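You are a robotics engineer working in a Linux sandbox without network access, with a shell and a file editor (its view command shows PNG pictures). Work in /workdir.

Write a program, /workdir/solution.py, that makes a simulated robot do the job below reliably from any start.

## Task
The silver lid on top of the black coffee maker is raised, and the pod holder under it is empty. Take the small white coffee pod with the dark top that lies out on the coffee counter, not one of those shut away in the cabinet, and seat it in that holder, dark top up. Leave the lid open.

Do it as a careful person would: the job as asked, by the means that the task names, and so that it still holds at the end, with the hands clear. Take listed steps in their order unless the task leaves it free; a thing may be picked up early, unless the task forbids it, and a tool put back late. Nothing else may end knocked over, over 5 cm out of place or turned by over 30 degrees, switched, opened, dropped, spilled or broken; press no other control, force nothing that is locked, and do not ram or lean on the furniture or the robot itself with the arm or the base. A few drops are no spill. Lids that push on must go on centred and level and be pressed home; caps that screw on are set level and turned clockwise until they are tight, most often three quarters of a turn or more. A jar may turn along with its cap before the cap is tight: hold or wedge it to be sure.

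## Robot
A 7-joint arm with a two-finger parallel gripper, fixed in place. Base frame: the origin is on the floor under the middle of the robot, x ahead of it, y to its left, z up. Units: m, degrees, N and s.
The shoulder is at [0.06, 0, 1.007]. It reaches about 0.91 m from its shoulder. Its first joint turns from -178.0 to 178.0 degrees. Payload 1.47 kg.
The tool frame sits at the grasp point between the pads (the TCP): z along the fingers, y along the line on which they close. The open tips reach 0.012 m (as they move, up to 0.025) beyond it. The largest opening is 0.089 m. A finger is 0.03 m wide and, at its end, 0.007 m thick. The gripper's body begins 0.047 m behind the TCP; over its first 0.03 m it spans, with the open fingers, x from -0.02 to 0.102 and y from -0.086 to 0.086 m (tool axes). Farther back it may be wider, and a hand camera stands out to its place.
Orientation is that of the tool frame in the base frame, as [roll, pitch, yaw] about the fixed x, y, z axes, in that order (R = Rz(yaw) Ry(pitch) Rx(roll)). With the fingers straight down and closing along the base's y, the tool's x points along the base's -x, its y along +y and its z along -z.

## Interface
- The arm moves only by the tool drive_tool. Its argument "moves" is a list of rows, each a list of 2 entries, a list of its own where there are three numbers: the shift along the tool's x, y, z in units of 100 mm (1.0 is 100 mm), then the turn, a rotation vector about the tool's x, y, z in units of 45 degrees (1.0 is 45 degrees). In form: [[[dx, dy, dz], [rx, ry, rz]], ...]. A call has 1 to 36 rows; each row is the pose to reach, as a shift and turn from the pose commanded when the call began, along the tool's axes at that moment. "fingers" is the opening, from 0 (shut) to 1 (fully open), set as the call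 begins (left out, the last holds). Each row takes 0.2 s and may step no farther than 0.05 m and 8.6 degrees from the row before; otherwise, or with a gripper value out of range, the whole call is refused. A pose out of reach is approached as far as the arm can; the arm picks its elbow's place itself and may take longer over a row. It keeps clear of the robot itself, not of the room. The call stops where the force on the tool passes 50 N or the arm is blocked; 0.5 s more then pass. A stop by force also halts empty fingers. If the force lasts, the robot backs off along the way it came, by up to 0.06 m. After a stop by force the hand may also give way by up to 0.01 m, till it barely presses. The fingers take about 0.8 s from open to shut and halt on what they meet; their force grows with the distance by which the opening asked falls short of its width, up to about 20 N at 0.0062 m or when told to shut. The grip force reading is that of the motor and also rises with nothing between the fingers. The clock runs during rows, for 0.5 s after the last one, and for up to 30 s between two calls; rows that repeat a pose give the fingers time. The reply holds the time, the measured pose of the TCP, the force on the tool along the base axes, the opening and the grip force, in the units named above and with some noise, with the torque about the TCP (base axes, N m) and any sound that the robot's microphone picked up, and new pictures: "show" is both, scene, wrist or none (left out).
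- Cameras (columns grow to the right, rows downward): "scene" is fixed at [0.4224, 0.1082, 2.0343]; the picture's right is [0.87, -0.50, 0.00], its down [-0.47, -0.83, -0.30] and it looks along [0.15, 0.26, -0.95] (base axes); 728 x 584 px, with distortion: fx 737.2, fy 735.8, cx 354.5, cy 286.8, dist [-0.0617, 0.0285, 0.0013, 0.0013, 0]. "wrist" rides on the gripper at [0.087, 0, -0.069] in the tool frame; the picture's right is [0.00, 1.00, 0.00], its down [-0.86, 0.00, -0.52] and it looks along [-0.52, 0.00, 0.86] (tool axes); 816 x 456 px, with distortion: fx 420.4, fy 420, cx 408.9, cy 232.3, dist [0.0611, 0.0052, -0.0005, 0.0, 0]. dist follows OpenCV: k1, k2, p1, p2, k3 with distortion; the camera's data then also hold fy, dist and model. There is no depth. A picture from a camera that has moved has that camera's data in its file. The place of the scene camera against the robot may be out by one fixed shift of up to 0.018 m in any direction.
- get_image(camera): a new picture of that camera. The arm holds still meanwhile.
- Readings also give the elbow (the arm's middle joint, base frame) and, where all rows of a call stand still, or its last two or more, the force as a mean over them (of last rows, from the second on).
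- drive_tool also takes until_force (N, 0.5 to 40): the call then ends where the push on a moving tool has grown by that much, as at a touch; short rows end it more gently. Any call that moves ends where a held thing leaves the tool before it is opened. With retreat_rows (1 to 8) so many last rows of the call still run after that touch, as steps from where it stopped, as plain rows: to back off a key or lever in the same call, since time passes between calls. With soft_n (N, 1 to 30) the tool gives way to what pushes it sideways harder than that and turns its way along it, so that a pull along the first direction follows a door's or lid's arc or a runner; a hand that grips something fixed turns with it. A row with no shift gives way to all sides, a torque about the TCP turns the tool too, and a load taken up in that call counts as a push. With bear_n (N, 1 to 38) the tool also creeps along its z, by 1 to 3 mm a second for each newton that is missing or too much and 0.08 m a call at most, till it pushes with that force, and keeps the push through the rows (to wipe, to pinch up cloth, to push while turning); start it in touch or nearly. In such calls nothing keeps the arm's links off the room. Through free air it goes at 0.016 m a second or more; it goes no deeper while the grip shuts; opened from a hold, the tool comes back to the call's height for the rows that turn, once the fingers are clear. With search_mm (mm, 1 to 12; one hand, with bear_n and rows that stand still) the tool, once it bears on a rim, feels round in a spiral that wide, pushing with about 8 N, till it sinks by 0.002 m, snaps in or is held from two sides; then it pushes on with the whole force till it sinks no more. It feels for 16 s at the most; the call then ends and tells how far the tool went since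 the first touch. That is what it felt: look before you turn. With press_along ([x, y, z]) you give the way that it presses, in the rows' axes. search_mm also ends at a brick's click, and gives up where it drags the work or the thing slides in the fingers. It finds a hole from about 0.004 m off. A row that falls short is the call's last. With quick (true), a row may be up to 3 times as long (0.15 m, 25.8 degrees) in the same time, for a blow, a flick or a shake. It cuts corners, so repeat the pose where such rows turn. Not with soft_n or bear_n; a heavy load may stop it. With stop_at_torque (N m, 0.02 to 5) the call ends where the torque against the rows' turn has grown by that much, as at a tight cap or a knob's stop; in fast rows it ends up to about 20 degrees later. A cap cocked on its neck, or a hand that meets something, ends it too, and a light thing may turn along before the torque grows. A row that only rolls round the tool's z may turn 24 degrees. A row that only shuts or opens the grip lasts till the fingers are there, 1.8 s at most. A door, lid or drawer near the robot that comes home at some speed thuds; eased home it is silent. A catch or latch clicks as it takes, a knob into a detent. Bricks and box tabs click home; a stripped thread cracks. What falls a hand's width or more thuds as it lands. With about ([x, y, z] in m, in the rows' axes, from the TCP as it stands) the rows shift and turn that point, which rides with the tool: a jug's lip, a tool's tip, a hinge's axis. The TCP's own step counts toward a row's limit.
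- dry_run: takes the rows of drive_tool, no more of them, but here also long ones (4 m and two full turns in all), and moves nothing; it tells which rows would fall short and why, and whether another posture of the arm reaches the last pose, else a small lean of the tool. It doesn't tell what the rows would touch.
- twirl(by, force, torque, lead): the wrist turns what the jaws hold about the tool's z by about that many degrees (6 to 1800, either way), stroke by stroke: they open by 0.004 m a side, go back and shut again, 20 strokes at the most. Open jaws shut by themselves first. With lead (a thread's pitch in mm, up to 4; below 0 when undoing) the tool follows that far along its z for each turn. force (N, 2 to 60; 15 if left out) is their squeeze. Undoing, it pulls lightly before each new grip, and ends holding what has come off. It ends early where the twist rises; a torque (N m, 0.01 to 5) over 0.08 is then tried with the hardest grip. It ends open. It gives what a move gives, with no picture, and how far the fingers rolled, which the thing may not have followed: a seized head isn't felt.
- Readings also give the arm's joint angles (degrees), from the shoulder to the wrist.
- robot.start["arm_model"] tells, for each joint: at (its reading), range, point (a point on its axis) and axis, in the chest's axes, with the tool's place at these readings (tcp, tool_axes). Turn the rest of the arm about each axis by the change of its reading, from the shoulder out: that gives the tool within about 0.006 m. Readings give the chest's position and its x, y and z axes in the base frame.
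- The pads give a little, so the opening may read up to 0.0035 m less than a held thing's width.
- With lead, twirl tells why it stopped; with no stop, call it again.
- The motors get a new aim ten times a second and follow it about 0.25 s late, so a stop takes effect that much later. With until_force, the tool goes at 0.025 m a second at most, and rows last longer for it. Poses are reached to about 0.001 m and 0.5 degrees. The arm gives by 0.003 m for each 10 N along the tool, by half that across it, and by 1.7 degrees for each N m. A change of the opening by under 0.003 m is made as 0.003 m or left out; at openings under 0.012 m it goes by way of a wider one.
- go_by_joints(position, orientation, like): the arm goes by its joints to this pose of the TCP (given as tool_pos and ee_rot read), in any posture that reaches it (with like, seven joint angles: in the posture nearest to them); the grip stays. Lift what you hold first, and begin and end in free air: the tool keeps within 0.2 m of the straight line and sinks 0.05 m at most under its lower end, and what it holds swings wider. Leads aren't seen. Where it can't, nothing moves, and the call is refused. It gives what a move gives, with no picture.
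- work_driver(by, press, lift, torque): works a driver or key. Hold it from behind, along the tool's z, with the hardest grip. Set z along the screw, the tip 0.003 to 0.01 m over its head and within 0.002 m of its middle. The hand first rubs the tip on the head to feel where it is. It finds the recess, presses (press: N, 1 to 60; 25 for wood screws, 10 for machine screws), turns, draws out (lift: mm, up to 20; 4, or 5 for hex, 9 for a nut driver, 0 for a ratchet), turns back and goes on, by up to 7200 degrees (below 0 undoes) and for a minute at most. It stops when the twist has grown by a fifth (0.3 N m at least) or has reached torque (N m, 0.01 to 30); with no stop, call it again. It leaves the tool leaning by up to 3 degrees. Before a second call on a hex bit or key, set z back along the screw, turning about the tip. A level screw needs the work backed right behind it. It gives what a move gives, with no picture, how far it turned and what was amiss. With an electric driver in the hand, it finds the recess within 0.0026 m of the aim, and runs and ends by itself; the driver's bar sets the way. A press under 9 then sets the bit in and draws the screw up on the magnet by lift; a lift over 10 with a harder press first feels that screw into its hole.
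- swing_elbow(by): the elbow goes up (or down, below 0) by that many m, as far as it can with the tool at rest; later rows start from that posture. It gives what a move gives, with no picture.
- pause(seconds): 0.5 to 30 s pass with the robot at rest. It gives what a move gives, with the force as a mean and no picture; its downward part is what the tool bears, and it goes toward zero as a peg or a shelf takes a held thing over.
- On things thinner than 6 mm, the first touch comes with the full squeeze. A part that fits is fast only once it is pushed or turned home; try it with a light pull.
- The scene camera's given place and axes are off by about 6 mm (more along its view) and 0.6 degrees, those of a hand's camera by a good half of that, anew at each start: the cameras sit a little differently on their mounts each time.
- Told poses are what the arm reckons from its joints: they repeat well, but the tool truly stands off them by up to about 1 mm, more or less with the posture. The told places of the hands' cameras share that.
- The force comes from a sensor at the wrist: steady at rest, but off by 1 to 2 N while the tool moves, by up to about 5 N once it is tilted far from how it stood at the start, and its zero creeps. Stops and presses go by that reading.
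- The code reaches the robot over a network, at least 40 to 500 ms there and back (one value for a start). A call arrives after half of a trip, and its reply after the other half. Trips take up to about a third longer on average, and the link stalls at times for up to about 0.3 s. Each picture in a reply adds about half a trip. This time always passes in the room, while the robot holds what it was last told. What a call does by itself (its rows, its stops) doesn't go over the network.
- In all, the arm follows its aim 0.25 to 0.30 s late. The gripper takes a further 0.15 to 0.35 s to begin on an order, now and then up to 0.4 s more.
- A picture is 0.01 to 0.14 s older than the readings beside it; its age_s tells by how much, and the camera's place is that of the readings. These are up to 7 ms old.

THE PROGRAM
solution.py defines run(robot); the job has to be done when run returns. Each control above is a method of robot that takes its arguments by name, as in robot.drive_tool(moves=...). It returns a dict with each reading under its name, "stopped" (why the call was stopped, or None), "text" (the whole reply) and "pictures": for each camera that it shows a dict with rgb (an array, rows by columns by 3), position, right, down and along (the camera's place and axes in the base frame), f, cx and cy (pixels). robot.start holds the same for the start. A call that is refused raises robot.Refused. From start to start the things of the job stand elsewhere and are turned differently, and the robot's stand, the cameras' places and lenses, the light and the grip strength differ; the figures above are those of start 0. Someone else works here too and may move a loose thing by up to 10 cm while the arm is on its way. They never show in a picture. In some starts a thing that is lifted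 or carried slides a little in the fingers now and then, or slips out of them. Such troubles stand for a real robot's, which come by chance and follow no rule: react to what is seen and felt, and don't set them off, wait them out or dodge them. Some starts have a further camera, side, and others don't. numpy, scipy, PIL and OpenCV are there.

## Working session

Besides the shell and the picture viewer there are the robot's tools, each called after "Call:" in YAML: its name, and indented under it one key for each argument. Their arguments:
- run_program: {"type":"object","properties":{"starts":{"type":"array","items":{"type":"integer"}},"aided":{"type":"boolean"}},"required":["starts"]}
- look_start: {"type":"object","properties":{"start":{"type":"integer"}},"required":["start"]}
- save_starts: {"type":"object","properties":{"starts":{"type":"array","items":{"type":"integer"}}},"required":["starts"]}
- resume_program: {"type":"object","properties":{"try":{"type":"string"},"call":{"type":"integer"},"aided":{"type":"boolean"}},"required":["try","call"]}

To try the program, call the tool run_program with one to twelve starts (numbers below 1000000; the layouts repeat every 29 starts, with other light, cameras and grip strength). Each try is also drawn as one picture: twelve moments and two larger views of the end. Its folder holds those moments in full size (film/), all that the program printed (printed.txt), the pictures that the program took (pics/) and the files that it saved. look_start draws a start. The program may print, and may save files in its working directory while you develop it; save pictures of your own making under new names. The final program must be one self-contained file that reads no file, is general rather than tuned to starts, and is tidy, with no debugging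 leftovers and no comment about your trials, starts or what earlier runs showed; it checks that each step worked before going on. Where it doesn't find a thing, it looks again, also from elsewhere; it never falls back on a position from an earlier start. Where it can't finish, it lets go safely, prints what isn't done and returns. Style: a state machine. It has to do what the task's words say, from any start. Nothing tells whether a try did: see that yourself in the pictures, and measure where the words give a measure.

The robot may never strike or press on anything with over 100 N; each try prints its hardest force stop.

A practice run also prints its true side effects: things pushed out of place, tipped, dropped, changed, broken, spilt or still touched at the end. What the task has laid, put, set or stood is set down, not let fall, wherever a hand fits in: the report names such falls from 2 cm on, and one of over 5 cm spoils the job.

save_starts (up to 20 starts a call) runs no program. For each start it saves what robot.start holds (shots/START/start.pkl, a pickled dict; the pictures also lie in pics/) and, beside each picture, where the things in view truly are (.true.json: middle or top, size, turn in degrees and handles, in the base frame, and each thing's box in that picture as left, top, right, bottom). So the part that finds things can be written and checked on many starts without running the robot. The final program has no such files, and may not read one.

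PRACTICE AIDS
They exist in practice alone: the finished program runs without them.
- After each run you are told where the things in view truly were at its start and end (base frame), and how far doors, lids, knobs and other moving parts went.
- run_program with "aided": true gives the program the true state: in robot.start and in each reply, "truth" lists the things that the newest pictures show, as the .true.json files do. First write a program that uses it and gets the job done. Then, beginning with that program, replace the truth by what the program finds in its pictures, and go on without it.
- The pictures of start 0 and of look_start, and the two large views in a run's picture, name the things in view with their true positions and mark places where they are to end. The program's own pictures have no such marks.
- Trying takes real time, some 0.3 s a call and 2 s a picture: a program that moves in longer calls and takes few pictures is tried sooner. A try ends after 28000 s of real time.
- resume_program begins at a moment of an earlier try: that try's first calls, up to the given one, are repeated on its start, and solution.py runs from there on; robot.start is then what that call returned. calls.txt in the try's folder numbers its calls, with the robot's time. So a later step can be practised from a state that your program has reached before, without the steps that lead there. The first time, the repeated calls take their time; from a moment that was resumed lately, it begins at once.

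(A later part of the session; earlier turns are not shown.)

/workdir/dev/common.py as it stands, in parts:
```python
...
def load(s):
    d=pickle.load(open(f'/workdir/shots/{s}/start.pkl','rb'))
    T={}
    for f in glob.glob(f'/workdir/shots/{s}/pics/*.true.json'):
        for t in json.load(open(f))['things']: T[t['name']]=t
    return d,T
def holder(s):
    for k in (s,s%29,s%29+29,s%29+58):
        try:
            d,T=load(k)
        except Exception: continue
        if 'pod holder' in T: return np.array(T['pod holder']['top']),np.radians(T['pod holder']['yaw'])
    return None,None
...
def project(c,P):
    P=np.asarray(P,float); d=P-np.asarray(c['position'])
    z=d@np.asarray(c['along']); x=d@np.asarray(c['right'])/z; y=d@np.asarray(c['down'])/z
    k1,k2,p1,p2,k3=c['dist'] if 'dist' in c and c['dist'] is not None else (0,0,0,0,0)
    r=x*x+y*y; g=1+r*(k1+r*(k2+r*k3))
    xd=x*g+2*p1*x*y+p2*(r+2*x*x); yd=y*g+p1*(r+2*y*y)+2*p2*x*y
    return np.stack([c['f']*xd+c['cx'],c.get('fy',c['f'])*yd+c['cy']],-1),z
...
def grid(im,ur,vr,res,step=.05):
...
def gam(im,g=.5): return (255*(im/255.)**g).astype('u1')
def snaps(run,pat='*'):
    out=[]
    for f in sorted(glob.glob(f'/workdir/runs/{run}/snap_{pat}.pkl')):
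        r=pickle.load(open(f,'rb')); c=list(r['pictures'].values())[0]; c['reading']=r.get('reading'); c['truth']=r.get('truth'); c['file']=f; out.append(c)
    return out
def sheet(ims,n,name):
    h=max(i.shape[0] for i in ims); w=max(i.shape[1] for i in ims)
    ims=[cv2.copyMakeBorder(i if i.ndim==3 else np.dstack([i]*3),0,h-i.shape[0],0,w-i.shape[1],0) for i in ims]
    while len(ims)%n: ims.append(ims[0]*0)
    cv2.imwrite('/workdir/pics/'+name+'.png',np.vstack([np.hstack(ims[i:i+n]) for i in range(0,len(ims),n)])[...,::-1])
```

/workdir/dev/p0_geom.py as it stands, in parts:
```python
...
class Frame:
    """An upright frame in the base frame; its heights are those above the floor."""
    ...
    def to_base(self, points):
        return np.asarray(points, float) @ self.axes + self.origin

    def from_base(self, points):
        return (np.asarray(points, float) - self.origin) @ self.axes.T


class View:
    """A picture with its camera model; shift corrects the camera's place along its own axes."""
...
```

View /workdir/pics/t.png

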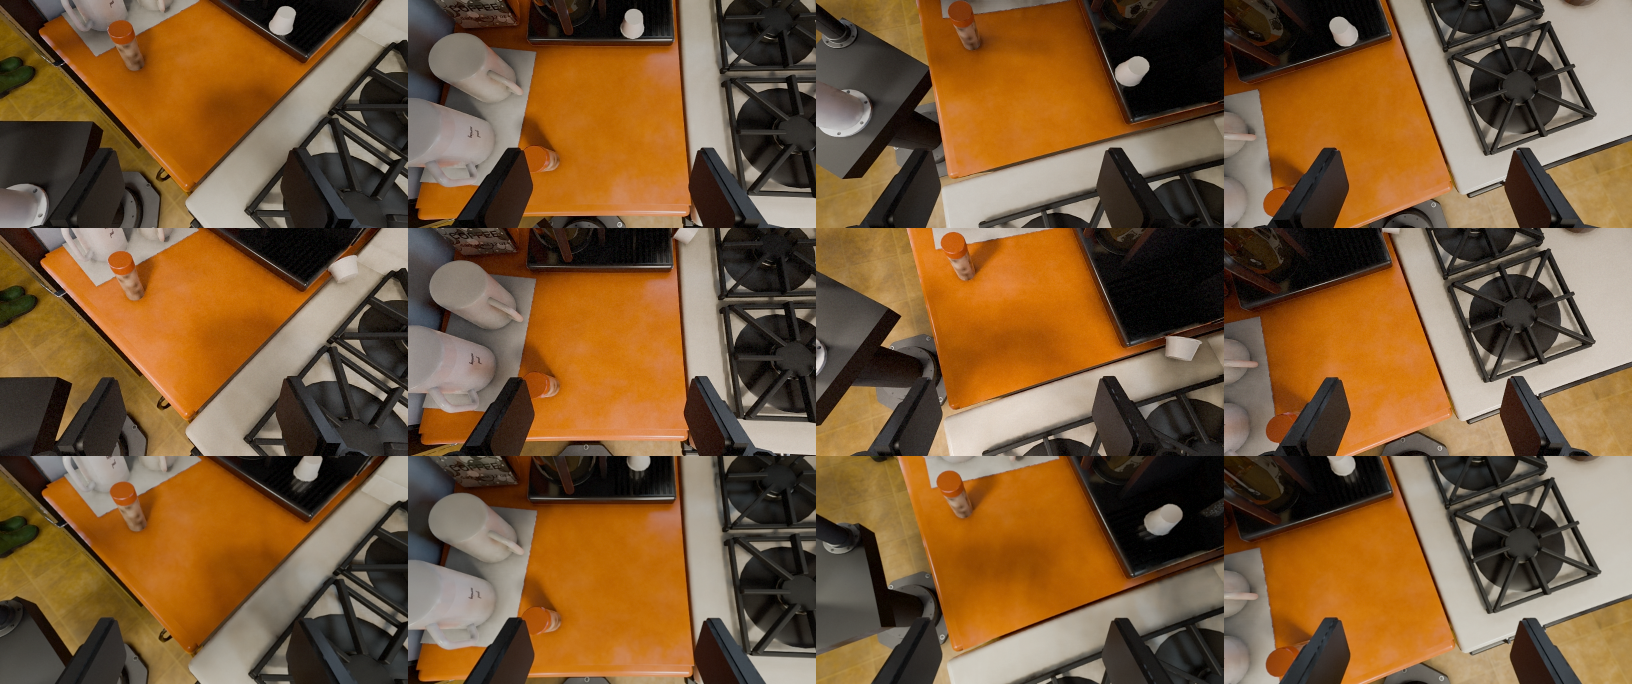

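```bash
cd /workdir/dev && cat > t_bay.py <<'EOF'
from common import *
for f in ('p0_geom','p1_counter','p2_fine'): exec(open(f+'.py').read())
ims=[]
def plane(c,F,mk,ar,br,res=.001):
    a,b=np.meshgrid(np.arange(*ar,res),np.arange(br[1],br[0],-res))
    px=View(c).project(F.to_base(mk(a,b))).astype('f4')
    im=gam(cv2.remap(c['rgb'],px[...,0],px[...,1],cv2.INTER_CUBIC),.5)
    return grid(im,ar,br,res)
s=0; h,y=holder(s); F=Frame(h[0],h[1],y)
c=snaps('007_start0','*carry')[1]
ims.append(plane(c,F,lambda a,b:np.stack([a,0*a-.074,b],-1),(-.27,.2),(.88,1.3)))
for s in range(40):
    d,T=load(s)
    if 'side' in d['pictures']:
        h,y=holder(s)
        if h is None: continue
        F=Frame(h[0],h[1],y); p=F.from_base(d['pictures']['side']['position']); print(s,np.round(p,2),end='; ')
        if len(ims)<3 and s>=6 and p[0]>.3:
            ims.append(plane(d['pictures']['side'],F,(lambda a,b:np.stack([0*a+.069,a,b],-1)) if len(ims)==1 else (lambda a,b:np.stack([a,0*a-.074,b],-1)),(-.2,.27) if len(ims)==1 else (-.27,.2),(.88,1.3)))
c=snaps('011_start4','*wrist_find_pod')[3]; h,y=holder(4); F=Frame(h[0],h[1],y)
ims.append(plane(c,F,lambda a,b:np.stack([a,b,0*a+.935],-1),(-.25,.22),(-.22,.2)))
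d,T=load(0); h,y=holder(0); F=Frame(h[0],h[1],y)
ims.append(plane(d['pictures']['scene'],F,lambda a,b:np.stack([a,b,0*a+.92],-1),(-.05,.42),(-.22,.2)))
ims.append(cv2.resize(gam(snaps('007_start0','*carry')[0]['rgb'],.5)[:,150:660],(470,420)))
sheet(ims,3,'t')
EOF
python3 t_bay.py
```

```text
1 [-0.52 -0.61  1.95]; 2 [-0.2  -0.41  2.04]; 3 [ 0.02 -0.24  2.07]; 4 [-0.27 -0.39  2.08]; 5 [ 0.66 -0.61  2.14]; 6 [ 0.52 -0.37  1.85]; 7 [-0.06 -0.4   2.06]; 9 [ 0.73 -0.53  2.05]; 10 [-0.16 -0.28  2.05]; 11 [-0.15 -0.21  2.05]; 12 [-0.24 -0.37  2.03]; 13 [ 0.01 -0.27  2.04]; 14 [ 0.02 -0.27  2.05]; 15 [-0.18 -0.25  2.05]; 16 [0.53 0.02 1.73]; 17 [ 0.01 -0.25  2.01]; 19 [ 0.04 -0.34  2.04]; 21 [-0.25 -0.24  2.  ]; 23 [-0.23 -0.27  2.07]; 24 [-0.2  -0.28  2.03]; 25 [ 0.27 -0.54  2.04]; 26 [-0.25 -0.43  2.  ]; 27 [-0.13 -0.19  2.03]; 28 [ 0.01 -0.39  2.04]; 29 [-0.19 -0.43  2.  ]; 30 [-0.03 -0.56  2.11]; 31 [-0.34 -0.36  2.01]; 32 [-0.47 -0.51  1.91]; 33 [ 0.5  -0.5   1.95]; 34 [-0.29 -0.36  2.03]; 35 [ 0.18 -0.37  2.05]; 37 [0.59 0.08 1.74]; 38 [-0.18 -0.29  2.03]; 39 [ 0.31 -0.33  2.  ]; 
```

View /workdir/pics/t.png

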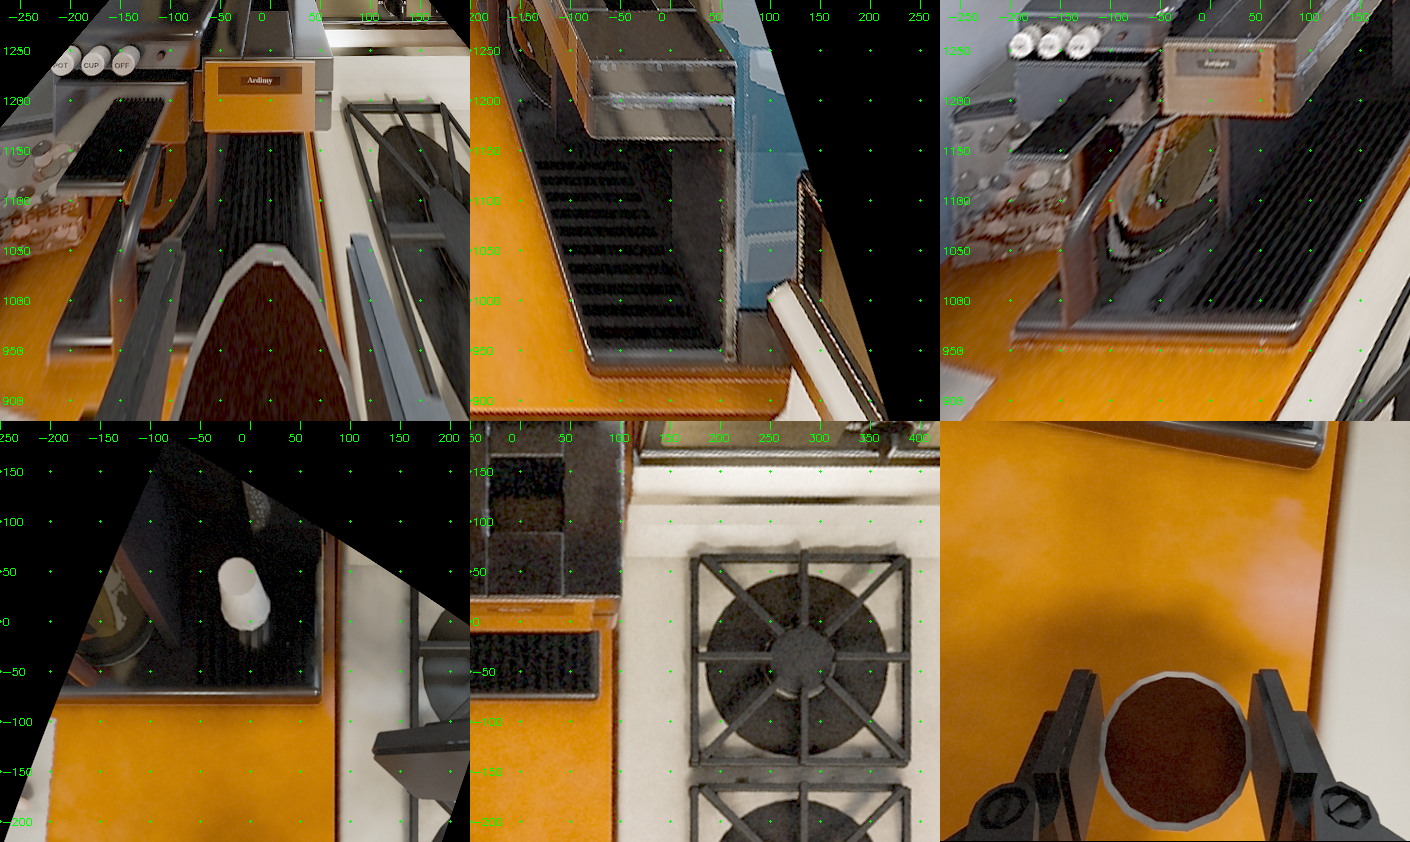

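```bash
cd /workdir/dev && cat build.sh && wc -l p*.py wrapper.py && cat p0_geom.py p1_counter.py
```

```text
#!/bin/bash
cd /workdir/dev
cat p0_geom.py p1_counter.py p2_fine.py p2b_toppled.py p3_plan.py p4_hand.py p5_job.py > ../solution.py
if [ "$1" != final ]; then
  echo "_LOGGED=['find_counter','fit_holder','calibrate_wrist','spot_top','fit_top','find_toppled']; _DROPS=${DROPS:-0}; _SEED=${SEED:-0}; _DROP_Z=(${DROP_Z:-1.05,1.3}); _DROP_TIP=(${DROP_TIP:--0.5,0.5})" >> ../solution.py
  cat wrapper.py >> ../solution.py
fi
python3 -m py_compile ../solution.py && rm -rf ../__pycache__
  122 p0_geom.py
   97 p1_counter.py
  132 p2_fine.py
   81 p2b_toppled.py
  188 p3_plan.py
   59 p4_hand.py
  320 p5_job.py
   73 wrapper.py
 1072 total
import collections
import enum
import itertools

import cv2
import numpy as np
from scipy import ndimage, optimize
from scipy.spatial.transform import Rotation

UP = np.array([0.0, 0.0, 1.0])


def unit(v):
    return v / np.linalg.norm(v, axis=-1, keepdims=True)


def level(heading):
    """The horizontal direction with this heading."""
    return np.array([np.cos(heading), np.sin(heading), 0.0])


def wrap(angle):
    return (angle + np.pi) % (2 * np.pi) - np.pi


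def bearing(start, end):
    return np.arctan2(end[1] - start[1], end[0] - start[0])


def turn_between(a, b):
    return Rotation.from_matrix(a.T @ b).as_rotvec()


def lattice(*axes):
    return np.stack(np.meshgrid(*axes, indexing="ij"), -1)


def steps(span, step):
    n = int(round(span / step))
    return np.arange(-n, n + 1) * step


def tool_pose(reading):
    turn = Rotation.from_euler("xyz", reading["ee_rot"], degrees=True)
    return np.array(reading["tool_pos"], float), turn.as_matrix()


class Frame:
    """An upright frame in the base frame; its heights are those above the floor."""

    def __init__(self, x, y, yaw):
        self.origin = np.array([x, y, 0.0])
        self.yaw = yaw
        self.inward = yaw + np.pi / 2
        self.axes = np.stack([level(yaw), level(self.inward), UP])

    def to_base(self, points):
        return np.asarray(points, float) @ self.axes + self.origin

    def from_base(self, points):
        return (np.asarray(points, float) - self.origin) @ self.axes.T


class View:
    """A picture with its camera model; shift corrects the camera's place along its own axes."""

    def __init__(self, picture, shift=(0.0, 0.0, 0.0)):
        self.rgb = np.asarray(picture["rgb"], np.float32)
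        self.axes = unit(np.array([picture[k] for k in ("right", "down", "along")], float))
        self.origin = np.array(picture["position"], float) + np.asarray(shift) @ self.axes
        self.focal = np.array([picture["f"], picture.get("fy") or picture["f"]])
        self.centre = np.array([picture["cx"], picture["cy"]])
        self.dist = np.zeros(5) if picture.get("dist") is None else np.array(picture["dist"], float)

    def project(self, points):
        """Pixels of base-frame points; those behind the camera land far outside."""
        local = (points - self.origin) @ self.axes.T
        depth = np.maximum(local[..., 2], 1e-3)
        x, y = local[..., 0] / depth, local[..., 1] / depth
        r2 = np.minimum(x * x + y * y, 4.0)
        k1, k2, p1, p2, k3 = self.dist
        gain = 1 + r2 * (k1 + r2 * (k2 + r2 * k3))
        bent = np.stack([x * gain + 2 * p1 * x * y + p2 * (r2 + 2 * x * x),
                         y * gain + 2 * p2 * x * y + p1 * (r2 + 2 * y * y)], -1)
        return np.where(local[..., 2:] > 1e-3, bent * self.focal + self.centre, -1e4)

    def shows(self, points):
        pixels = self.project(points)
        rows, cols = self.rgb.shape[:2]
        return np.all((pixels >= 1) & (pixels <= [cols - 2, rows - 2]), axis=-1)

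    def sample(self, image, points, outside=0.0):
        """Values of a one-channel image where the points appear."""
        pixels = self.project(points)
        flat = pixels.reshape(-1, 2).T[::-1]
        values = ndimage.map_coordinates(image, flat, order=1, cval=outside)
        return values.reshape(pixels.shape[:-1])

    def pick(self, image, points):
        """Like sample, but from the nearest pixels of an image with any channels; NaN outside it."""
        col, row = np.moveaxis(np.rint(self.project(points)).astype(int), -1, 0)
        inside = (col >= 0) & (col < image.shape[1]) & (row >= 0) & (row < image.shape[0])
        values = image[row * inside, col * inside]
        values[~inside] = np.nan
        return values

    def smooth(self, sigma):
        return cv2.GaussianBlur(self.rgb, (0, 0), sigma)


def ramp(value, low, high):
    return np.clip((value - low) / (high - low), 0, 1)


def climb(score, start, span, step, rounds=4):
    """Coarse-to-fine grid search; score takes rows of parameters and the round's number."""
    best, span, step = (np.array(v, float) for v in (start, span, step))
    for k in range(rounds):
        grid = best + lattice(*map(steps, span, step)).reshape(-1, len(best))
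        values = score(grid, k)
        best, span, step = grid[np.argmax(values)], step * (span > 0), step / 2
    return best, float(values.max())

# The furniture, in the machine's frame: origin under the holder, x to the right, y to the back.
COUNTER_Z, STOVE_Z = 0.91, 0.915
COUNTER_LEFT, COUNTER_RIGHT, COUNTER_FRONT, TRAY_FRONT = -0.39, 0.078, -0.402, -0.072
POD_RADIUS, POD_FOOT_RADIUS, POD_HEIGHT = 0.024, 0.017, 0.033
TOP_RADIUS = 0.0215
SIDE_LEAN = np.radians(77)  # of a pod that lies on its side
DECK_Z, DECK_RIGHT, DECK_FRONT, HOLDER_HALF = 1.235, 0.069, -0.074, 0.0265
RIM_Z = COUNTER_Z + POD_HEIGHT


def ground_z(x):
    return np.where(x < COUNTER_RIGHT, COUNTER_Z, STOVE_Z)


def orange(rgb):
    """How much each pixel looks like the counter's laminate, from 0 to 1."""
    r, g, b = np.moveaxis(rgb, -1, 0)
    hue = (g - b) / np.maximum(r - b, 1)
    chroma = (r - b) / np.maximum(r, 1)
    return ramp(hue, 0.54, 0.47) * ramp(chroma, 0.55, 0.75) * ramp(r, 60, 130)


def white(rgb):
    """How much each pixel looks like white enamel or plastic, from 0 to 1."""
    high, low = rgb.max(-1), rgb.min(-1)
    return ramp(low / np.maximum(high, 1), 0.50, 0.68) * ramp(high, 70, 120)


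def black(rgb):
    return ramp(rgb.max(-1), 70, 40)


def placed(poses, points):
    """Machine-frame points in the base frame, for each row (x, y, yaw, rise) of poses."""
    x, y, yaw, rise = poses.T[:, :, None]
    u, v, z = points.T
    cos, sin = np.cos(yaw), np.sin(yaw)
    return np.stack([x + cos * u - sin * v, y + sin * u + cos * v, z + rise], -1)


def search_counter(views):
    """Rough machine frame from the pattern of orange counter, white stove and black drip tray."""
    cell, reach, margin = 0.01, 1.5, 50
    axis = steps(reach, cell)
    inner = axis[margin:-margin]
    points = lattice(axis, axis, [COUNTER_Z])[:, :, 0]
    maps = np.zeros((3,) + points.shape[:2], np.float32)
    for view in views:
        rgb = view.smooth(1.5)
        for layer, colour in zip(maps, (orange, white, black)):
            layer += view.sample(colour(rgb) - 0.3, points) / len(views)
    pattern = (  # colour, weight, x range, y range
        (0, 2.0, -0.21, 0.08, -0.40, -0.08), (0, 0.4, -0.38, -0.20, -0.40, -0.37),
        (0, -0.7, -0.38, 0.10, -0.45, -0.41), (0, -0.7, 0.08, 0.14, -0.40, -0.08),
        (0, -0.4, -0.22, 0.06, -0.07, -0.03), (1, 0.5, 0.09, 0.15, -0.40, -0.08),
        (2, 0.5, -0.22, 0.06, -0.07, -0.01), (2, 0.3, 0.20, 0.33, -0.32, -0.20))
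    best = (-np.inf,)
    for yaw in np.radians(np.arange(0, 360, 4.0)):
        cells = np.float32((Frame(0, 0, yaw).to_base(points)[..., :2] + reach) / cell)
        sums = [cv2.integral(cv2.remap(m, cells[..., 1], cells[..., 0], cv2.INTER_LINEAR)) for m in maps]
        score = np.where(inner > -COUNTER_FRONT, 0.0, -np.inf)  # the robot stands before the counter
        for colour, weight, *box in pattern:
            edges = np.round(np.array(box) / cell).astype(int)
            x0, x1, y0, y1 = (slice(margin + k, margin + k + len(inner)) for k in edges)
            total = sums[colour][x1, y1] - sums[colour][x0, y1] - sums[colour][x1, y0] + sums[colour][x0, y0]
            score = score + weight * total / ((edges[1] - edges[0]) * (edges[3] - edges[2]))
        i, j = np.unravel_index(np.argmax(score), score.shape)
        best = max(best, (score[i, j], yaw, inner[i], inner[j]))
    score, yaw, x, y = best
    return Frame(*Frame(0, 0, yaw).to_base([x, y, 0])[:2], wrap(yaw)), score


def fit_counter(view, guess):
    """Machine frame from the counter's edges at the stove, the front and the drip tray."""
    edges = (((COUNTER_RIGHT, -0.38), (COUNTER_RIGHT, -0.09), (1, 0), 24),
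             ((-0.22, COUNTER_FRONT), (0.06, COUNTER_FRONT), (0, -1), 12),
             ((-0.20, TRAY_FRONT), (0.05, TRAY_FRONT), (0, 1), 12))
    points = np.vstack([np.linspace((*a, COUNTER_Z), (*b, COUNTER_Z), n) for a, b, _, n in edges])
    outward = np.vstack([np.tile((*out, 0), (n, 1)) for _, _, out, n in edges])
    image = cv2.GaussianBlur(orange(view.smooth(1.0)), (0, 0), 1.5)

    def score(poses, round_):
        offset = outward * 0.008 / 1.4 ** round_
        inside = view.sample(image, placed(poses, points - offset))
        outside = view.sample(image, placed(poses, points + offset), outside=1.0)
        return (inside * (1 - outside)).mean(-1)

    pose, quality = climb(score, [*guess.origin[:2], guess.yaw, 0], [0.07, 0.06, 0.2, 0], [0.006, 0.006, 0.02, 1])
    return Frame(*pose[:3]), quality


def find_counter(views):
    """The machine's frame as the counter gives it, or None."""
    guess, likeness = search_counter(views)
    frame, quality = max((fit_counter(view, guess) for view in views), key=lambda fit: fit[1])
    return frame if likeness > 1.4 and quality > 0.2 else None
```

```bash
cd /workdir/dev && cat p2_fine.py p2b_toppled.py
```

```text
def finger_outline(half_gap):
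    """Points on the outline of the fully open fingers, and the way out of it, in tool axes."""
    edges = (((0.011, 0.0, 0.0113), (-0.011, 0.0, 0.0113), (0, -1, 0), 10),
             ((-0.0140, 0.0, 0.008), (-0.0140, 0.0, -0.010), (0, -1, 0), 8),
             ((0.0150, 0.0072, 0.009), (0.0150, 0.0072, -0.002), (0, 1, 0), 8),
             ((0.0150, 0.003, 0.0108), (0.0150, 0.006, 0.0108), (0, 0, 1), 5))
    points = np.vstack([np.linspace(a, b, n) for a, b, _, n in edges]) + [0, half_gap, 0]
    outward = np.vstack([np.tile(out, (n, 1)) for _, _, out, n in edges])
    return np.vstack([points, points * [1, -1, 1]]), np.vstack([outward, outward * [1, -1, 1]])


def calibrate_wrist(shots):
    """How far the wrist camera sits off its told place, from (picture, reading) pairs with open fingers."""
    prepared = []
    for picture, reading in shots:
        view, (pos, rot) = View(picture), tool_pose(reading)
        points, outward = finger_outline(reading["finger_gap"] / 2)
        images = [np.log(view.smooth(sigma).max(-1) + 12) for sigma in (2.5, 1.2)]
        prepared.append((view, images, points @ rot.T + pos, outward @ rot.T))

    def score(shifts, round_):
        total = 0
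        for view, images, points, outward in prepared:
            image, offset = (images[0], 0.001) if round_ == 0 else (images[1], 0.0005)
            moved = points - (shifts @ view.axes)[:, None]
            step = view.sample(image, moved + offset * outward) - view.sample(image, moved - offset * outward)
            total = total + np.tanh(np.maximum(step, -0.1) / 0.6).mean(-1)
        return total / len(prepared)

    return climb(score, [0, 0, 0], [0.0105, 0.012, 0.014], [0.0015, 0.0015, 0.002], rounds=5)


def fit_holder(views, guess, span):
    """Machine frame and deck height from the black square recess and the outline of the deck round it."""
    run = np.linspace(-0.021, 0.021, 8)
    rim, outward = [], []
    for out in np.array([(1, 0, 0), (-1, 0, 0), (0, 1, 0), (0, -1, 0)]):
        rim.append(HOLDER_HALF * out + np.outer(run, np.cross(UP, out)) + DECK_Z * UP)
        outward.append(np.tile(out, (len(run), 1)))
    rim, outward = np.vstack(rim), np.vstack(outward)
    border = np.vstack([np.linspace((DECK_RIGHT, -0.06, DECK_Z), (DECK_RIGHT, 0.05, DECK_Z), 12),
                        np.linspace((-0.05, DECK_FRONT, DECK_Z), (0.06, DECK_FRONT, DECK_Z), 12)])
    across = np.repeat([(1, 0, 0), (0, -1, 0)], 12, axis=0)
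    images = [[np.log(view.smooth(sigma).mean(-1) + 4) for sigma in (3.0, 1.8, 1.2)] for view in views]

    def score(poses, round_):
        offset = (0.004, 0.0025, 0.0015)[min(round_, 2)]
        total = 0
        for view, pyramid in zip(views, images):
            image = pyramid[min(round_, 2)]

            def contrast(points, way):
                beyond = view.sample(image, placed(poses, points + offset * way), np.nan)
                within = view.sample(image, placed(poses, points - offset * way), np.nan)
                return np.tanh(np.nan_to_num(beyond - within) / 0.8)

            total = total + contrast(rim, outward).mean(-1) + 0.3 * np.abs(contrast(border, across)).mean(-1)
        return total / len(views)

    pose, _ = climb(score, [*guess.origin[:2], guess.yaw, 0], [span, span, 0.06, 0], [0.003, 0.003, 0.02, 1], 2)
    pose, quality = climb(lambda poses, k: score(poses, k + 2), pose,
                          [0.004, 0.004, 0.02, 0.004 * (len(views) > 1)], [0.001, 0.001, 0.01, 0.001], 4)
    return Frame(*pose[:3]), DECK_Z + pose[3], quality


def ring(radius, count):
    angles = np.linspace(0, 2 * np.pi, count, endpoint=False)
    return radius * np.stack([np.cos(angles), np.sin(angles), 0 * angles], -1)


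def spot_top(view, frame, box, height, cell=0.001):
    """The place in a box of the frame that looks most like the pod's dark top in its white rim."""
    pad = 0.03
    u, v = (np.arange(low - pad, high + pad, cell) for low, high in (box[:2], box[2:]))
    points = frame.to_base(lattice(u, v, [height])[:, :, 0])
    rgb = view.smooth(0.6)
    pale = view.sample(rgb.min(-1), points)
    bright = view.sample(rgb.max(-1), points, outside=255.0)
    radius = np.linalg.norm(lattice(steps(pad, cell), steps(pad, cell)), axis=-1)

    def mean(image, kernel):
        return cv2.filter2D(np.float32(image), -1, np.float32(kernel / kernel.sum()))

    rim = cv2.dilate(ramp(pale, 25, 70), np.ones((3, 3)))
    score = mean(rim, np.abs(radius - 0.023) < 0.0008) * mean(ramp(bright, 110, 70) * ramp(pale, 45, 25), radius < 0.019)
    edge = int(pad / cell)
    score, points = score[edge:-edge, edge:-edge], points[edge:-edge, edge:-edge]
    best = np.unravel_index(np.argmax(score), score.shape)
    return points[best], float(score[best])


def fit_top(view, guess):
    """Centre and axis of the pod's top from the circle where the dark top meets the rim, or None."""
    pale = np.log(view.smooth(0.8).min(-1) + 15)
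    spokes = ring(1.0, 48)
    centre, lean = np.array(guess, float), np.zeros(2)

    def circle(centre, lean, radii):
        turn = Rotation.from_rotvec([*lean, 0])
        return centre + turn.apply(spokes)[:, None] * np.asarray(radii)[:, None]

    for reach in (0.007, 0.003, 0.0015):
        radii = TOP_RADIUS + steps(reach, 0.0001)
        inner, outer = (view.sample(pale, circle(centre, lean, radii + d), np.nan) for d in (-0.0005, 0.0005))
        rise = np.nan_to_num(outer - inner)
        strong = rise.max(1) > 0.2
        first = np.argmax(rise >= np.maximum(0.6 * rise.max(1), 0.2)[:, None], axis=1)
        ahead = np.arange(len(radii)) - first[:, None]
        peak = np.argmax(np.where((ahead >= 0) & (ahead < 12), rise, -1), axis=1)
        if strong.sum() < 20:
            return None
        found = circle(centre, lean, radii)[np.arange(len(spokes)), peak][strong]
        rays = unit(found - view.origin)

        def misfit(p):
            axis = Rotation.from_rotvec([*p[3:], 0]).apply(UP)
            hits = view.origin + rays * (((p[:3] - view.origin) @ axis) / (rays @ axis))[:, None]
            return np.r_[np.linalg.norm(hits - p[:3], axis=1) - TOP_RADIUS, 0.002 * p[3:]] * 1000

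        fit = optimize.least_squares(misfit, [*centre, *lean], loss="cauchy", f_scale=0.3, x_scale=[1, 1, 3, 50, 50])
        centre, lean = fit.x[:3], fit.x[3:]
    if np.sum(np.abs(fit.fun[:-2]) < 0.6) < 20:
        return None
    return centre, Rotation.from_rotvec([*lean, 0]).apply(UP)


def at_height(view, point, height):
    """The point moved along the line of sight to a known height."""
    ray = point - view.origin
    return view.origin + ray * (height - view.origin[2]) / ray[2]


class Pod:
    """Where the pod is: its middle, and the direction in which its dark top faces."""

    def __init__(self, centre, axis=UP):
        self.centre, self.axis = centre, axis
        self.top = centre + axis * POD_HEIGHT / 2
        self.lean = np.arccos(np.clip(axis[2], -1, 1))
        self.heading = np.arctan2(axis[1], axis[0])
        self.upright, self.on_side = self.lean < np.radians(20), abs(self.lean - np.pi / 2) < np.radians(45)

    def edges(self):
        """Points round its rim and its foot."""
        turn = Rotation.from_rotvec(self.lean * level(self.heading + np.pi / 2))
        return self.top + turn.apply(np.vstack([ring(POD_RADIUS, 24), ring(POD_FOOT_RADIUS, 24) - POD_HEIGHT * UP]))


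def pod_likeness(view, images, centres, axes, offset):
    """How well pods at these poses fit a view: an edge all round the outline, white within, and a dark top."""
    tints, pale, dark = images
    centres, axes = centres[:, None], axes[:, None]
    sight = unit(centres - view.origin)
    across = unit(np.cross(sight, view.axes[1]))
    spokes = ring(1.0, 16)
    ways = spokes[:, :1] * across + spokes[:, 1:2] * np.cross(sight, across)
    along = np.sum(ways * axes, -1, keepdims=True)
    radial = unit(ways - 0.9999 * along * axes)
    rim, foot = POD_HEIGHT / 2 * axes + POD_RADIUS * radial, POD_FOOT_RADIUS * radial - POD_HEIGHT / 2 * axes
    corners = np.where(np.sum((rim - foot) * ways, -1, keepdims=True) > 0, rim, foot)
    sides, outward = np.roll(corners, -1, 1) - corners, unit(ways + np.roll(ways, -1, 1))
    lengths = np.linalg.norm(np.cross(sides, sight), axis=-1)
    edge = 0
    for share in (0.25, 0.75):
        inner, outer = (view.pick(tints, centres + corners + share * sides + d * outward) for d in (-offset, offset))
        step = np.nan_to_num(np.abs(inner - outer).max(-1))
        edge = edge + np.sum(np.tanh(step / 0.35) * lengths, -1) / lengths.sum(-1) / 2

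    first = unit(np.cross(axes, [0.6, 0.8, 0.001]))
    radial = spokes[::2, :1] * first + spokes[::2, 1:2] * np.cross(axes, first)
    half = POD_HEIGHT / 2 * axes
    patches = ((dark, half + 0.013 * radial, axes, 1.5), (pale, 0.010 * radial - half, -axes, 0.9),
               (pale, 0.020 * radial, radial - 0.2 * axes, 4.0))  # colour, points, normals, area
    match = seen = 0
    for image, points, normals, area in patches:
        weights = area * np.maximum(-np.sum(normals * sight, -1) - 0.2, 0) * np.ones(radial.shape[1])
        match = match + np.sum(weights * np.nan_to_num(view.pick(image, centres + points)), -1)
        seen = seen + weights.sum(-1)
    return edge * (match / seen) ** 2


def find_toppled(view, frame, box):
    """The likeliest pod on its side or on its head in a box of the frame, and its likeness."""
    rgb = view.smooth(1.0)
    high, low = rgb.max(-1), rgb.min(-1)
    pale = ramp(low / np.maximum(high, 1), 0.25, 0.45) * ramp(high, 45, 80)
    images = np.log(rgb + 25), pale, ramp(high, 130, 90) * ramp(low, 50, 30)

    def poses(rows, lean):
        x, y, heading = rows.T
        z = ground_z(x) + (0.020 if lean == SIDE_LEAN else POD_HEIGHT / 2)
        axes = np.c_[np.sin(lean) * np.cos(heading), np.sin(lean) * np.sin(heading), np.cos(lean) + 0 * x]
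        return frame.to_base(np.c_[x, y, z]), axes

    places = lattice(np.arange(box[0], box[1], 0.005), np.arange(box[2], box[3], 0.005), [0.0]).reshape(-1, 3)
    centres = poses(places, np.pi)[0]
    places = places[view.shows(centres) & (view.sample(ndimage.maximum_filter(pale, 15), centres) > 0.5)]
    best = (None, 0.0)
    if not len(places):
        return best
    for lean, turn in ((SIDE_LEAN, np.pi / 6), (np.pi, 0.0)):
        def score(rows, round_):
            return pod_likeness(view, images, *poses(rows, lean), (0.004, 0.003, 0.002, 0.0015)[min(round_, 3)])

        headings = np.arange(0, 2 * np.pi, turn) if turn else [0.0]
        rows = np.vstack([places + [0, 0, heading] for heading in headings])
        for row in rows[np.argsort(-score(rows, 0))[:10]]:
            row, likeness = climb(score, row, [0.005, 0.005, turn], [0.0025, 0.0025, 0.25], rounds=5)
            if likeness > best[1]:
                best = Pod(*(value[0] for value in poses(row[None], lean))), likeness
    return best
```

```bash
cd /workdir/dev && cat p3_plan.py p4_hand.py
```

```text
# The hand, in tool axes.
FULL_GAP, APPROACH_GAP, RELEASE_GAP = 0.089, 0.070, 0.057
CAMERA = np.array([0.087, 0.0, -0.069])
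FINGER_CORNERS = np.array([(-0.0165, 0.0, 0.0225), (0.0165, 0.0, 0.0225)])  # of the tips, when on the pod
GRIP_DEPTH = 0.0155  # the pod is held this far above the lower of these corners
LOW, HIGH = 0.045, 0.16  # heights of the stops on the way down to the counter

FIXTURES = np.array([  # x range, y range, top
    (COUNTER_LEFT, COUNTER_RIGHT, COUNTER_FRONT, 0.3, COUNTER_Z),
    (COUNTER_RIGHT, 0.9, -0.47, 0.3, STOVE_Z),
    (0.155, 0.9, -0.37, 0.3, 0.952),  # the stove's grates
    (0.38, 0.9, -0.37, 0.3, 1.10),  # what stands on the stove
    (-0.39, 0.075, TRAY_FRONT - 0.003, 0.3, 1.265),  # coffee maker
    (-0.19, -0.11, -0.108, 0.0, 1.21),  # handles of its carafe and filter drawer
    (-1.2, COUNTER_LEFT, -0.52, 0.3, 2.0)])  # fridge


def hand_rotation(heading, tilt):
    """Tool axes with the fingers pointing along heading, tilt below level, the camera on top."""
    ahead = level(heading)
    z = ahead * np.cos(tilt) - UP * np.sin(tilt)
    x = ahead * np.sin(tilt) + UP * np.cos(tilt)
    return np.stack([x, np.cross(z, x), z], 1)


def tip_drop(rot):
    """How far the fingertips reach below the TCP."""
    return -(FINGER_CORNERS @ rot[2]).min()


def grip_point(tilt):
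    """Where in the tool the pod is to be held: equally far from the two lower edges of the pad."""
    corner = FINGER_CORNERS[int(tilt > np.pi / 2)]
    return corner - np.sign(corner) * GRIP_DEPTH / (abs(np.cos(tilt)) + np.sin(tilt))


def hand_balls():
    """Balls (x, y, z, radius) that cover the half-open hand and the wrist, however it is turned."""
    y = APPROACH_GAP / 2
    side = np.array([(0.008, y + 0.003, 0.011, 0.009), (-0.008, y + 0.003, 0.011, 0.009),
                     (0.008, y + 0.004, -0.006, 0.010), (-0.008, y + 0.004, -0.006, 0.010),
                     (0.007, y + 0.012, -0.025, 0.012), (-0.007, y + 0.012, -0.025, 0.012),
                     (0, y + 0.022, -0.043, 0.016), (0, 0.070, -0.066, 0.015),
                     (0, 0.030, -0.075, 0.028), (0, 0.022, -0.115, 0.037)])
    middle = np.array([(-0.038, 0, -0.103, 0.027), (*CAMERA, 0.025),
                       (0, 0, -0.155, 0.045), (0, 0, -0.20, 0.047), (0, 0, -0.245, 0.047)])
    wrist = np.c_[ring(0.076, 10) + [0, 0, -0.247], np.full(10, 0.048)]
    return np.vstack([side, side * [1, -1, 1, 1], middle, wrist])


class Clutter:
    """Room round the counter: the fixtures, and all but the pod that hides the laminate, taken as tall."""

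    CELL, TALL = 0.003, COUNTER_Z + 0.13

    def __init__(self, view, frame, pod):
        self.frame, self.balls = frame, hand_balls()
        self.corner = np.array([COUNTER_LEFT, COUNTER_FRONT + 0.012])
        u = np.arange(self.corner[0], COUNTER_RIGHT - 0.01, self.CELL)
        v = np.arange(self.corner[1], TRAY_FRONT - 0.015, self.CELL)
        r, g, b = np.moveaxis(view.smooth(1.0), -1, 0)
        bare = np.uint8((g - b < 0.52 * (r - b)) & (r - b > 0.76 * r) & (r > 35))
        outline = cv2.convexHull(np.int32(view.project(pod.edges())))
        cv2.fillConvexPoly(bare, outline, 1)
        cv2.polylines(bare, [outline], True, 1, 9)
        taken = view.sample(np.float32(bare), frame.to_base(lattice(u, v, [COUNTER_Z])[:, :, 0])) < 0.5
        taken = ndimage.binary_opening(ndimage.binary_closing(np.pad(taken, 2), iterations=2), np.ones((3, 3)))
        self.distance = ndimage.distance_transform_edt(~np.pad(taken, 58)) * self.CELL
        self.corner -= 60 * self.CELL

    def free_round(self, points):
        """Level distance from machine-frame points to the nearest loose thing."""
        cells = ((points[:, :2] - self.corner) / self.CELL).T
        return ndimage.map_coordinates(self.distance, cells, order=1, mode="nearest")

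    def clearance(self, poses):
        """The least room round the hand at these poses; bare tops count only where they are very near."""
        points = self.frame.from_base(np.vstack([self.balls[:, :3] @ rot.T + pos for pos, rot in poses]))
        radii = np.tile(self.balls[:, 3], len(poses))
        x, y, z = points.T[:, :, None]
        x0, x1, y0, y1, top = FIXTURES.T
        apart = np.maximum([np.maximum(x0 - x, x - x1), np.maximum(y0 - y, y - y1), z - top], 0)
        fixed = np.linalg.norm(apart, axis=0) - radii[:, None]
        fixed[:, :2] *= 3
        loose = np.hypot(self.free_round(points), np.maximum(points[:, 2] - self.TALL, 0)) - radii
        return min(fixed.min(), loose.min())


class Stance:
    """The hand at the counter; it gets there at a slant, so that the camera keeps the place in view."""

    def __init__(self, pos, heading, tilt):
        self.pos, self.heading, self.tilt = pos, heading, tilt
        self.rot = hand_rotation(heading, tilt)

    def pose(self, height=0.0):
        slant = 0.45 * np.cos(min(1.5 * self.tilt, np.pi / 2))
        return self.pos + height * (UP - slant * level(self.heading)), self.rot

    def way(self):
        return [self.pose(height) for height in (HIGH, 0.09, LOW, 0.0)]

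    def merit(self, clutter, shoulder):
        """Room for the hand and ease for the arm, which has more scope on the stove's side; None if blocked."""
        room = clutter.clearance(self.way())
        swing = wrap(self.heading - bearing(shoulder, self.pos))
        cramped = max(0.30 - np.linalg.norm((self.pos - 0.25 * self.rot[:, 2] - shoulder)[:2]), 0)
        awkward = 0.004 * swing ** 2 + 0.03 * max(-swing, 0) * np.cos(self.tilt) + 0.08 * cramped
        return min(room, 0.03) - awkward if room > 0.006 else None


class Grasp(Stance):
    """A stance with the pod between the fingers; square if they close across its axis."""

    def __init__(self, pod, heading, tilt):
        self.pod = pod
        self.square = not pod.on_side or abs(np.sin(heading - pod.heading)) < 0.02
        if not self.square:
            point, self.gap = pod.centre, 0.026
        elif pod.upright or pod.on_side:
            point, self.gap = pod.top, 0.042
        else:
            point, self.gap = pod.centre + 0.004 * UP, 0.036
        super().__init__(point - hand_rotation(heading, tilt) @ grip_point(tilt), heading, tilt)

    def on(self, pod):
        """The same grasp on the pod as it is seen now."""
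        return Grasp(pod, self.heading + pod.on_side * wrap(pod.heading - self.pod.heading), self.tilt)

    def like(self, other):
        turn = np.linalg.norm(turn_between(self.rot, other.rot))
        return np.linalg.norm(self.pod.centre - other.pod.centre) < 0.01 and turn < np.radians(14)

    def set_down(self, spot, heading, tilt):
        """The stance that has the held pod rest on a spot, and how far it then leans."""
        rot = hand_rotation(heading, tilt)
        turn = rot @ self.rot.T
        pod = Pod(turn @ (self.pod.centre - self.pos), turn @ self.pod.axis)
        height = max(-pod.edges()[:, 2].min(), tip_drop(rot) + 0.003)
        return Stance(spot - pod.centre * [1, 1, 0] + height * UP, heading, tilt), pod.lean


def ranked(options):
    """The second entries of (merit, option) pairs, the best first."""
    return [option for _, option in sorted(options, key=lambda entry: -entry[0])]


def rated_grasps(pod, tilts, clutter, shoulder):
    """(merit, grasp) for the grasps that have room."""
    straight = bearing(shoulder, pod.centre)
    swings = list(np.radians(np.arange(-60, 121, 7.5)))
    if pod.on_side:
        swings += [s for s in wrap(pod.heading - straight + np.array([0, np.pi])) if -1.9 < s < 2.2]
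    grasps = [Grasp(pod, straight + swing, tilt) for tilt in tilts for swing in swings]
    rated = [(grasp.merit(clutter, shoulder), grasp) for grasp in grasps]
    return [(merit, grasp) for merit, grasp in rated if merit is not None]


def rank_regrasps(pod, clutter, shoulder):
    """Pairs of a grasp and a set-down that stand the pod up, turn it onto its side, or bring it into the open."""
    tilts = np.radians([22, 35, 50, 70, 88, 104])
    spots = clutter.frame.to_base(lattice([-0.08, -0.04, 0.0], [-0.30, -0.25, -0.20], [COUNTER_Z]).reshape(-1, 3))
    places = []  # the best one for each tilt
    for tilt in tilts:
        rated = []
        for spot, swing in itertools.product(spots, np.radians([-25, 0, 25, 50, 75])):
            stance = Grasp(Pod(spot + 0.008 * UP), bearing(shoulder, spot) + swing, tilt)
            merit = stance.merit(clutter, shoulder)
            if merit is not None:
                around = clutter.free_round(clutter.frame.from_base([spot]))[0]
                rated.append((merit + 0.1 * min(around, 0.13), spot, stance.heading, tilt))
        places += sorted(rated, key=lambda entry: -entry[0])[:2]
    options = []
    for (merit, grasp), (worth, spot, heading, tilt) in itertools.product(rated_grasps(pod, tilts, clutter, shoulder), places):
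        if grasp.square or tilt == grasp.tilt:
            stance, lean = grasp.set_down(spot, heading, tilt)
            if tilt == grasp.tilt:
                gain = 0.02 * grasp.square
            elif lean < np.radians(20):
                gain = 0.2 - 0.05 * lean
            elif pod.lean > np.radians(135) and lean < np.radians(112):
                gain = 0.2 - 0.03 * lean
            else:
                continue
            options.append((gain + merit + worth, (grasp, stance)))
    return ranked(options)


class Hand:
    """Moves the tool through poses given in the base frame."""

    def __init__(self, robot):
        self.robot = robot
        self.reading = robot.start
        self.pos, self.rot = tool_pose(robot.start)

    @property
    def gap(self):
        return self.reading["finger_gap"]

    def note(self, reading, aimed_rot):
        """Take a reply in; the aimed orientation is steadier than the read one while both agree."""
        self.reading = reading
        self.pos, rot = tool_pose(reading)
        error = turn_between(aimed_rot, rot)
        agrees = np.linalg.norm(error) < np.radians(1.0)
        self.rot = aimed_rot @ Rotation.from_rotvec(0.2 * error).as_matrix() if agrees else rot

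    def rows(self, poses):
        return [[(self.rot.T @ (pos - self.pos) / 0.1).tolist(),
                 (turn_between(self.rot, rot) / np.radians(45)).tolist()] for pos, rot in poses]

    def line(self, waypoints, step=0.035):
        poses, (pos, rot) = [], (self.pos, self.rot)
        for next_pos, next_rot in waypoints:
            turn = turn_between(rot, next_rot)
            count = max(np.linalg.norm(next_pos - pos) / step, np.linalg.norm(turn) / np.radians(6), 1)
            for share in np.linspace(0, 1, int(np.ceil(count)) + 1)[1:]:
                poses.append((pos + share * (next_pos - pos), rot @ Rotation.from_rotvec(share * turn).as_matrix()))
            pos, rot = next_pos, next_rot
        return poses

    def move(self, *waypoints, step=0.035, **options):
        """Go through the waypoints in straight lines; tells whether nothing stopped the tool."""
        poses = self.line(waypoints, step)
        for first in range(0, len(poses), 36):
            part = poses[first:first + 36]
            self.note(self.robot.drive_tool(moves=self.rows(part), **options), part[-1][1])
            if self.reading["stopped"] or np.linalg.norm(self.pos - part[-1][0]) > 0.008:
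                return False
        return True

    def reaches(self, *waypoints):
        return "would fall short" not in self.robot.dry_run(moves=self.rows(waypoints))["text"]

    def set_gap(self, gap):
        still = [[[0, 0, 0], [0, 0, 0]]] * 4
        self.note(self.robot.drive_tool(moves=still, fingers=min(gap / FULL_GAP, 1.0)), self.rot)

    def raise_elbow(self, height):
        if self.reading["elbow"][2] < height - 0.1:
            self.note(self.robot.swing_elbow(by=height - self.reading["elbow"][2]), self.rot)

    def picture(self, camera="wrist"):
        return self.robot.get_image(camera=camera)["pictures"][camera]
```

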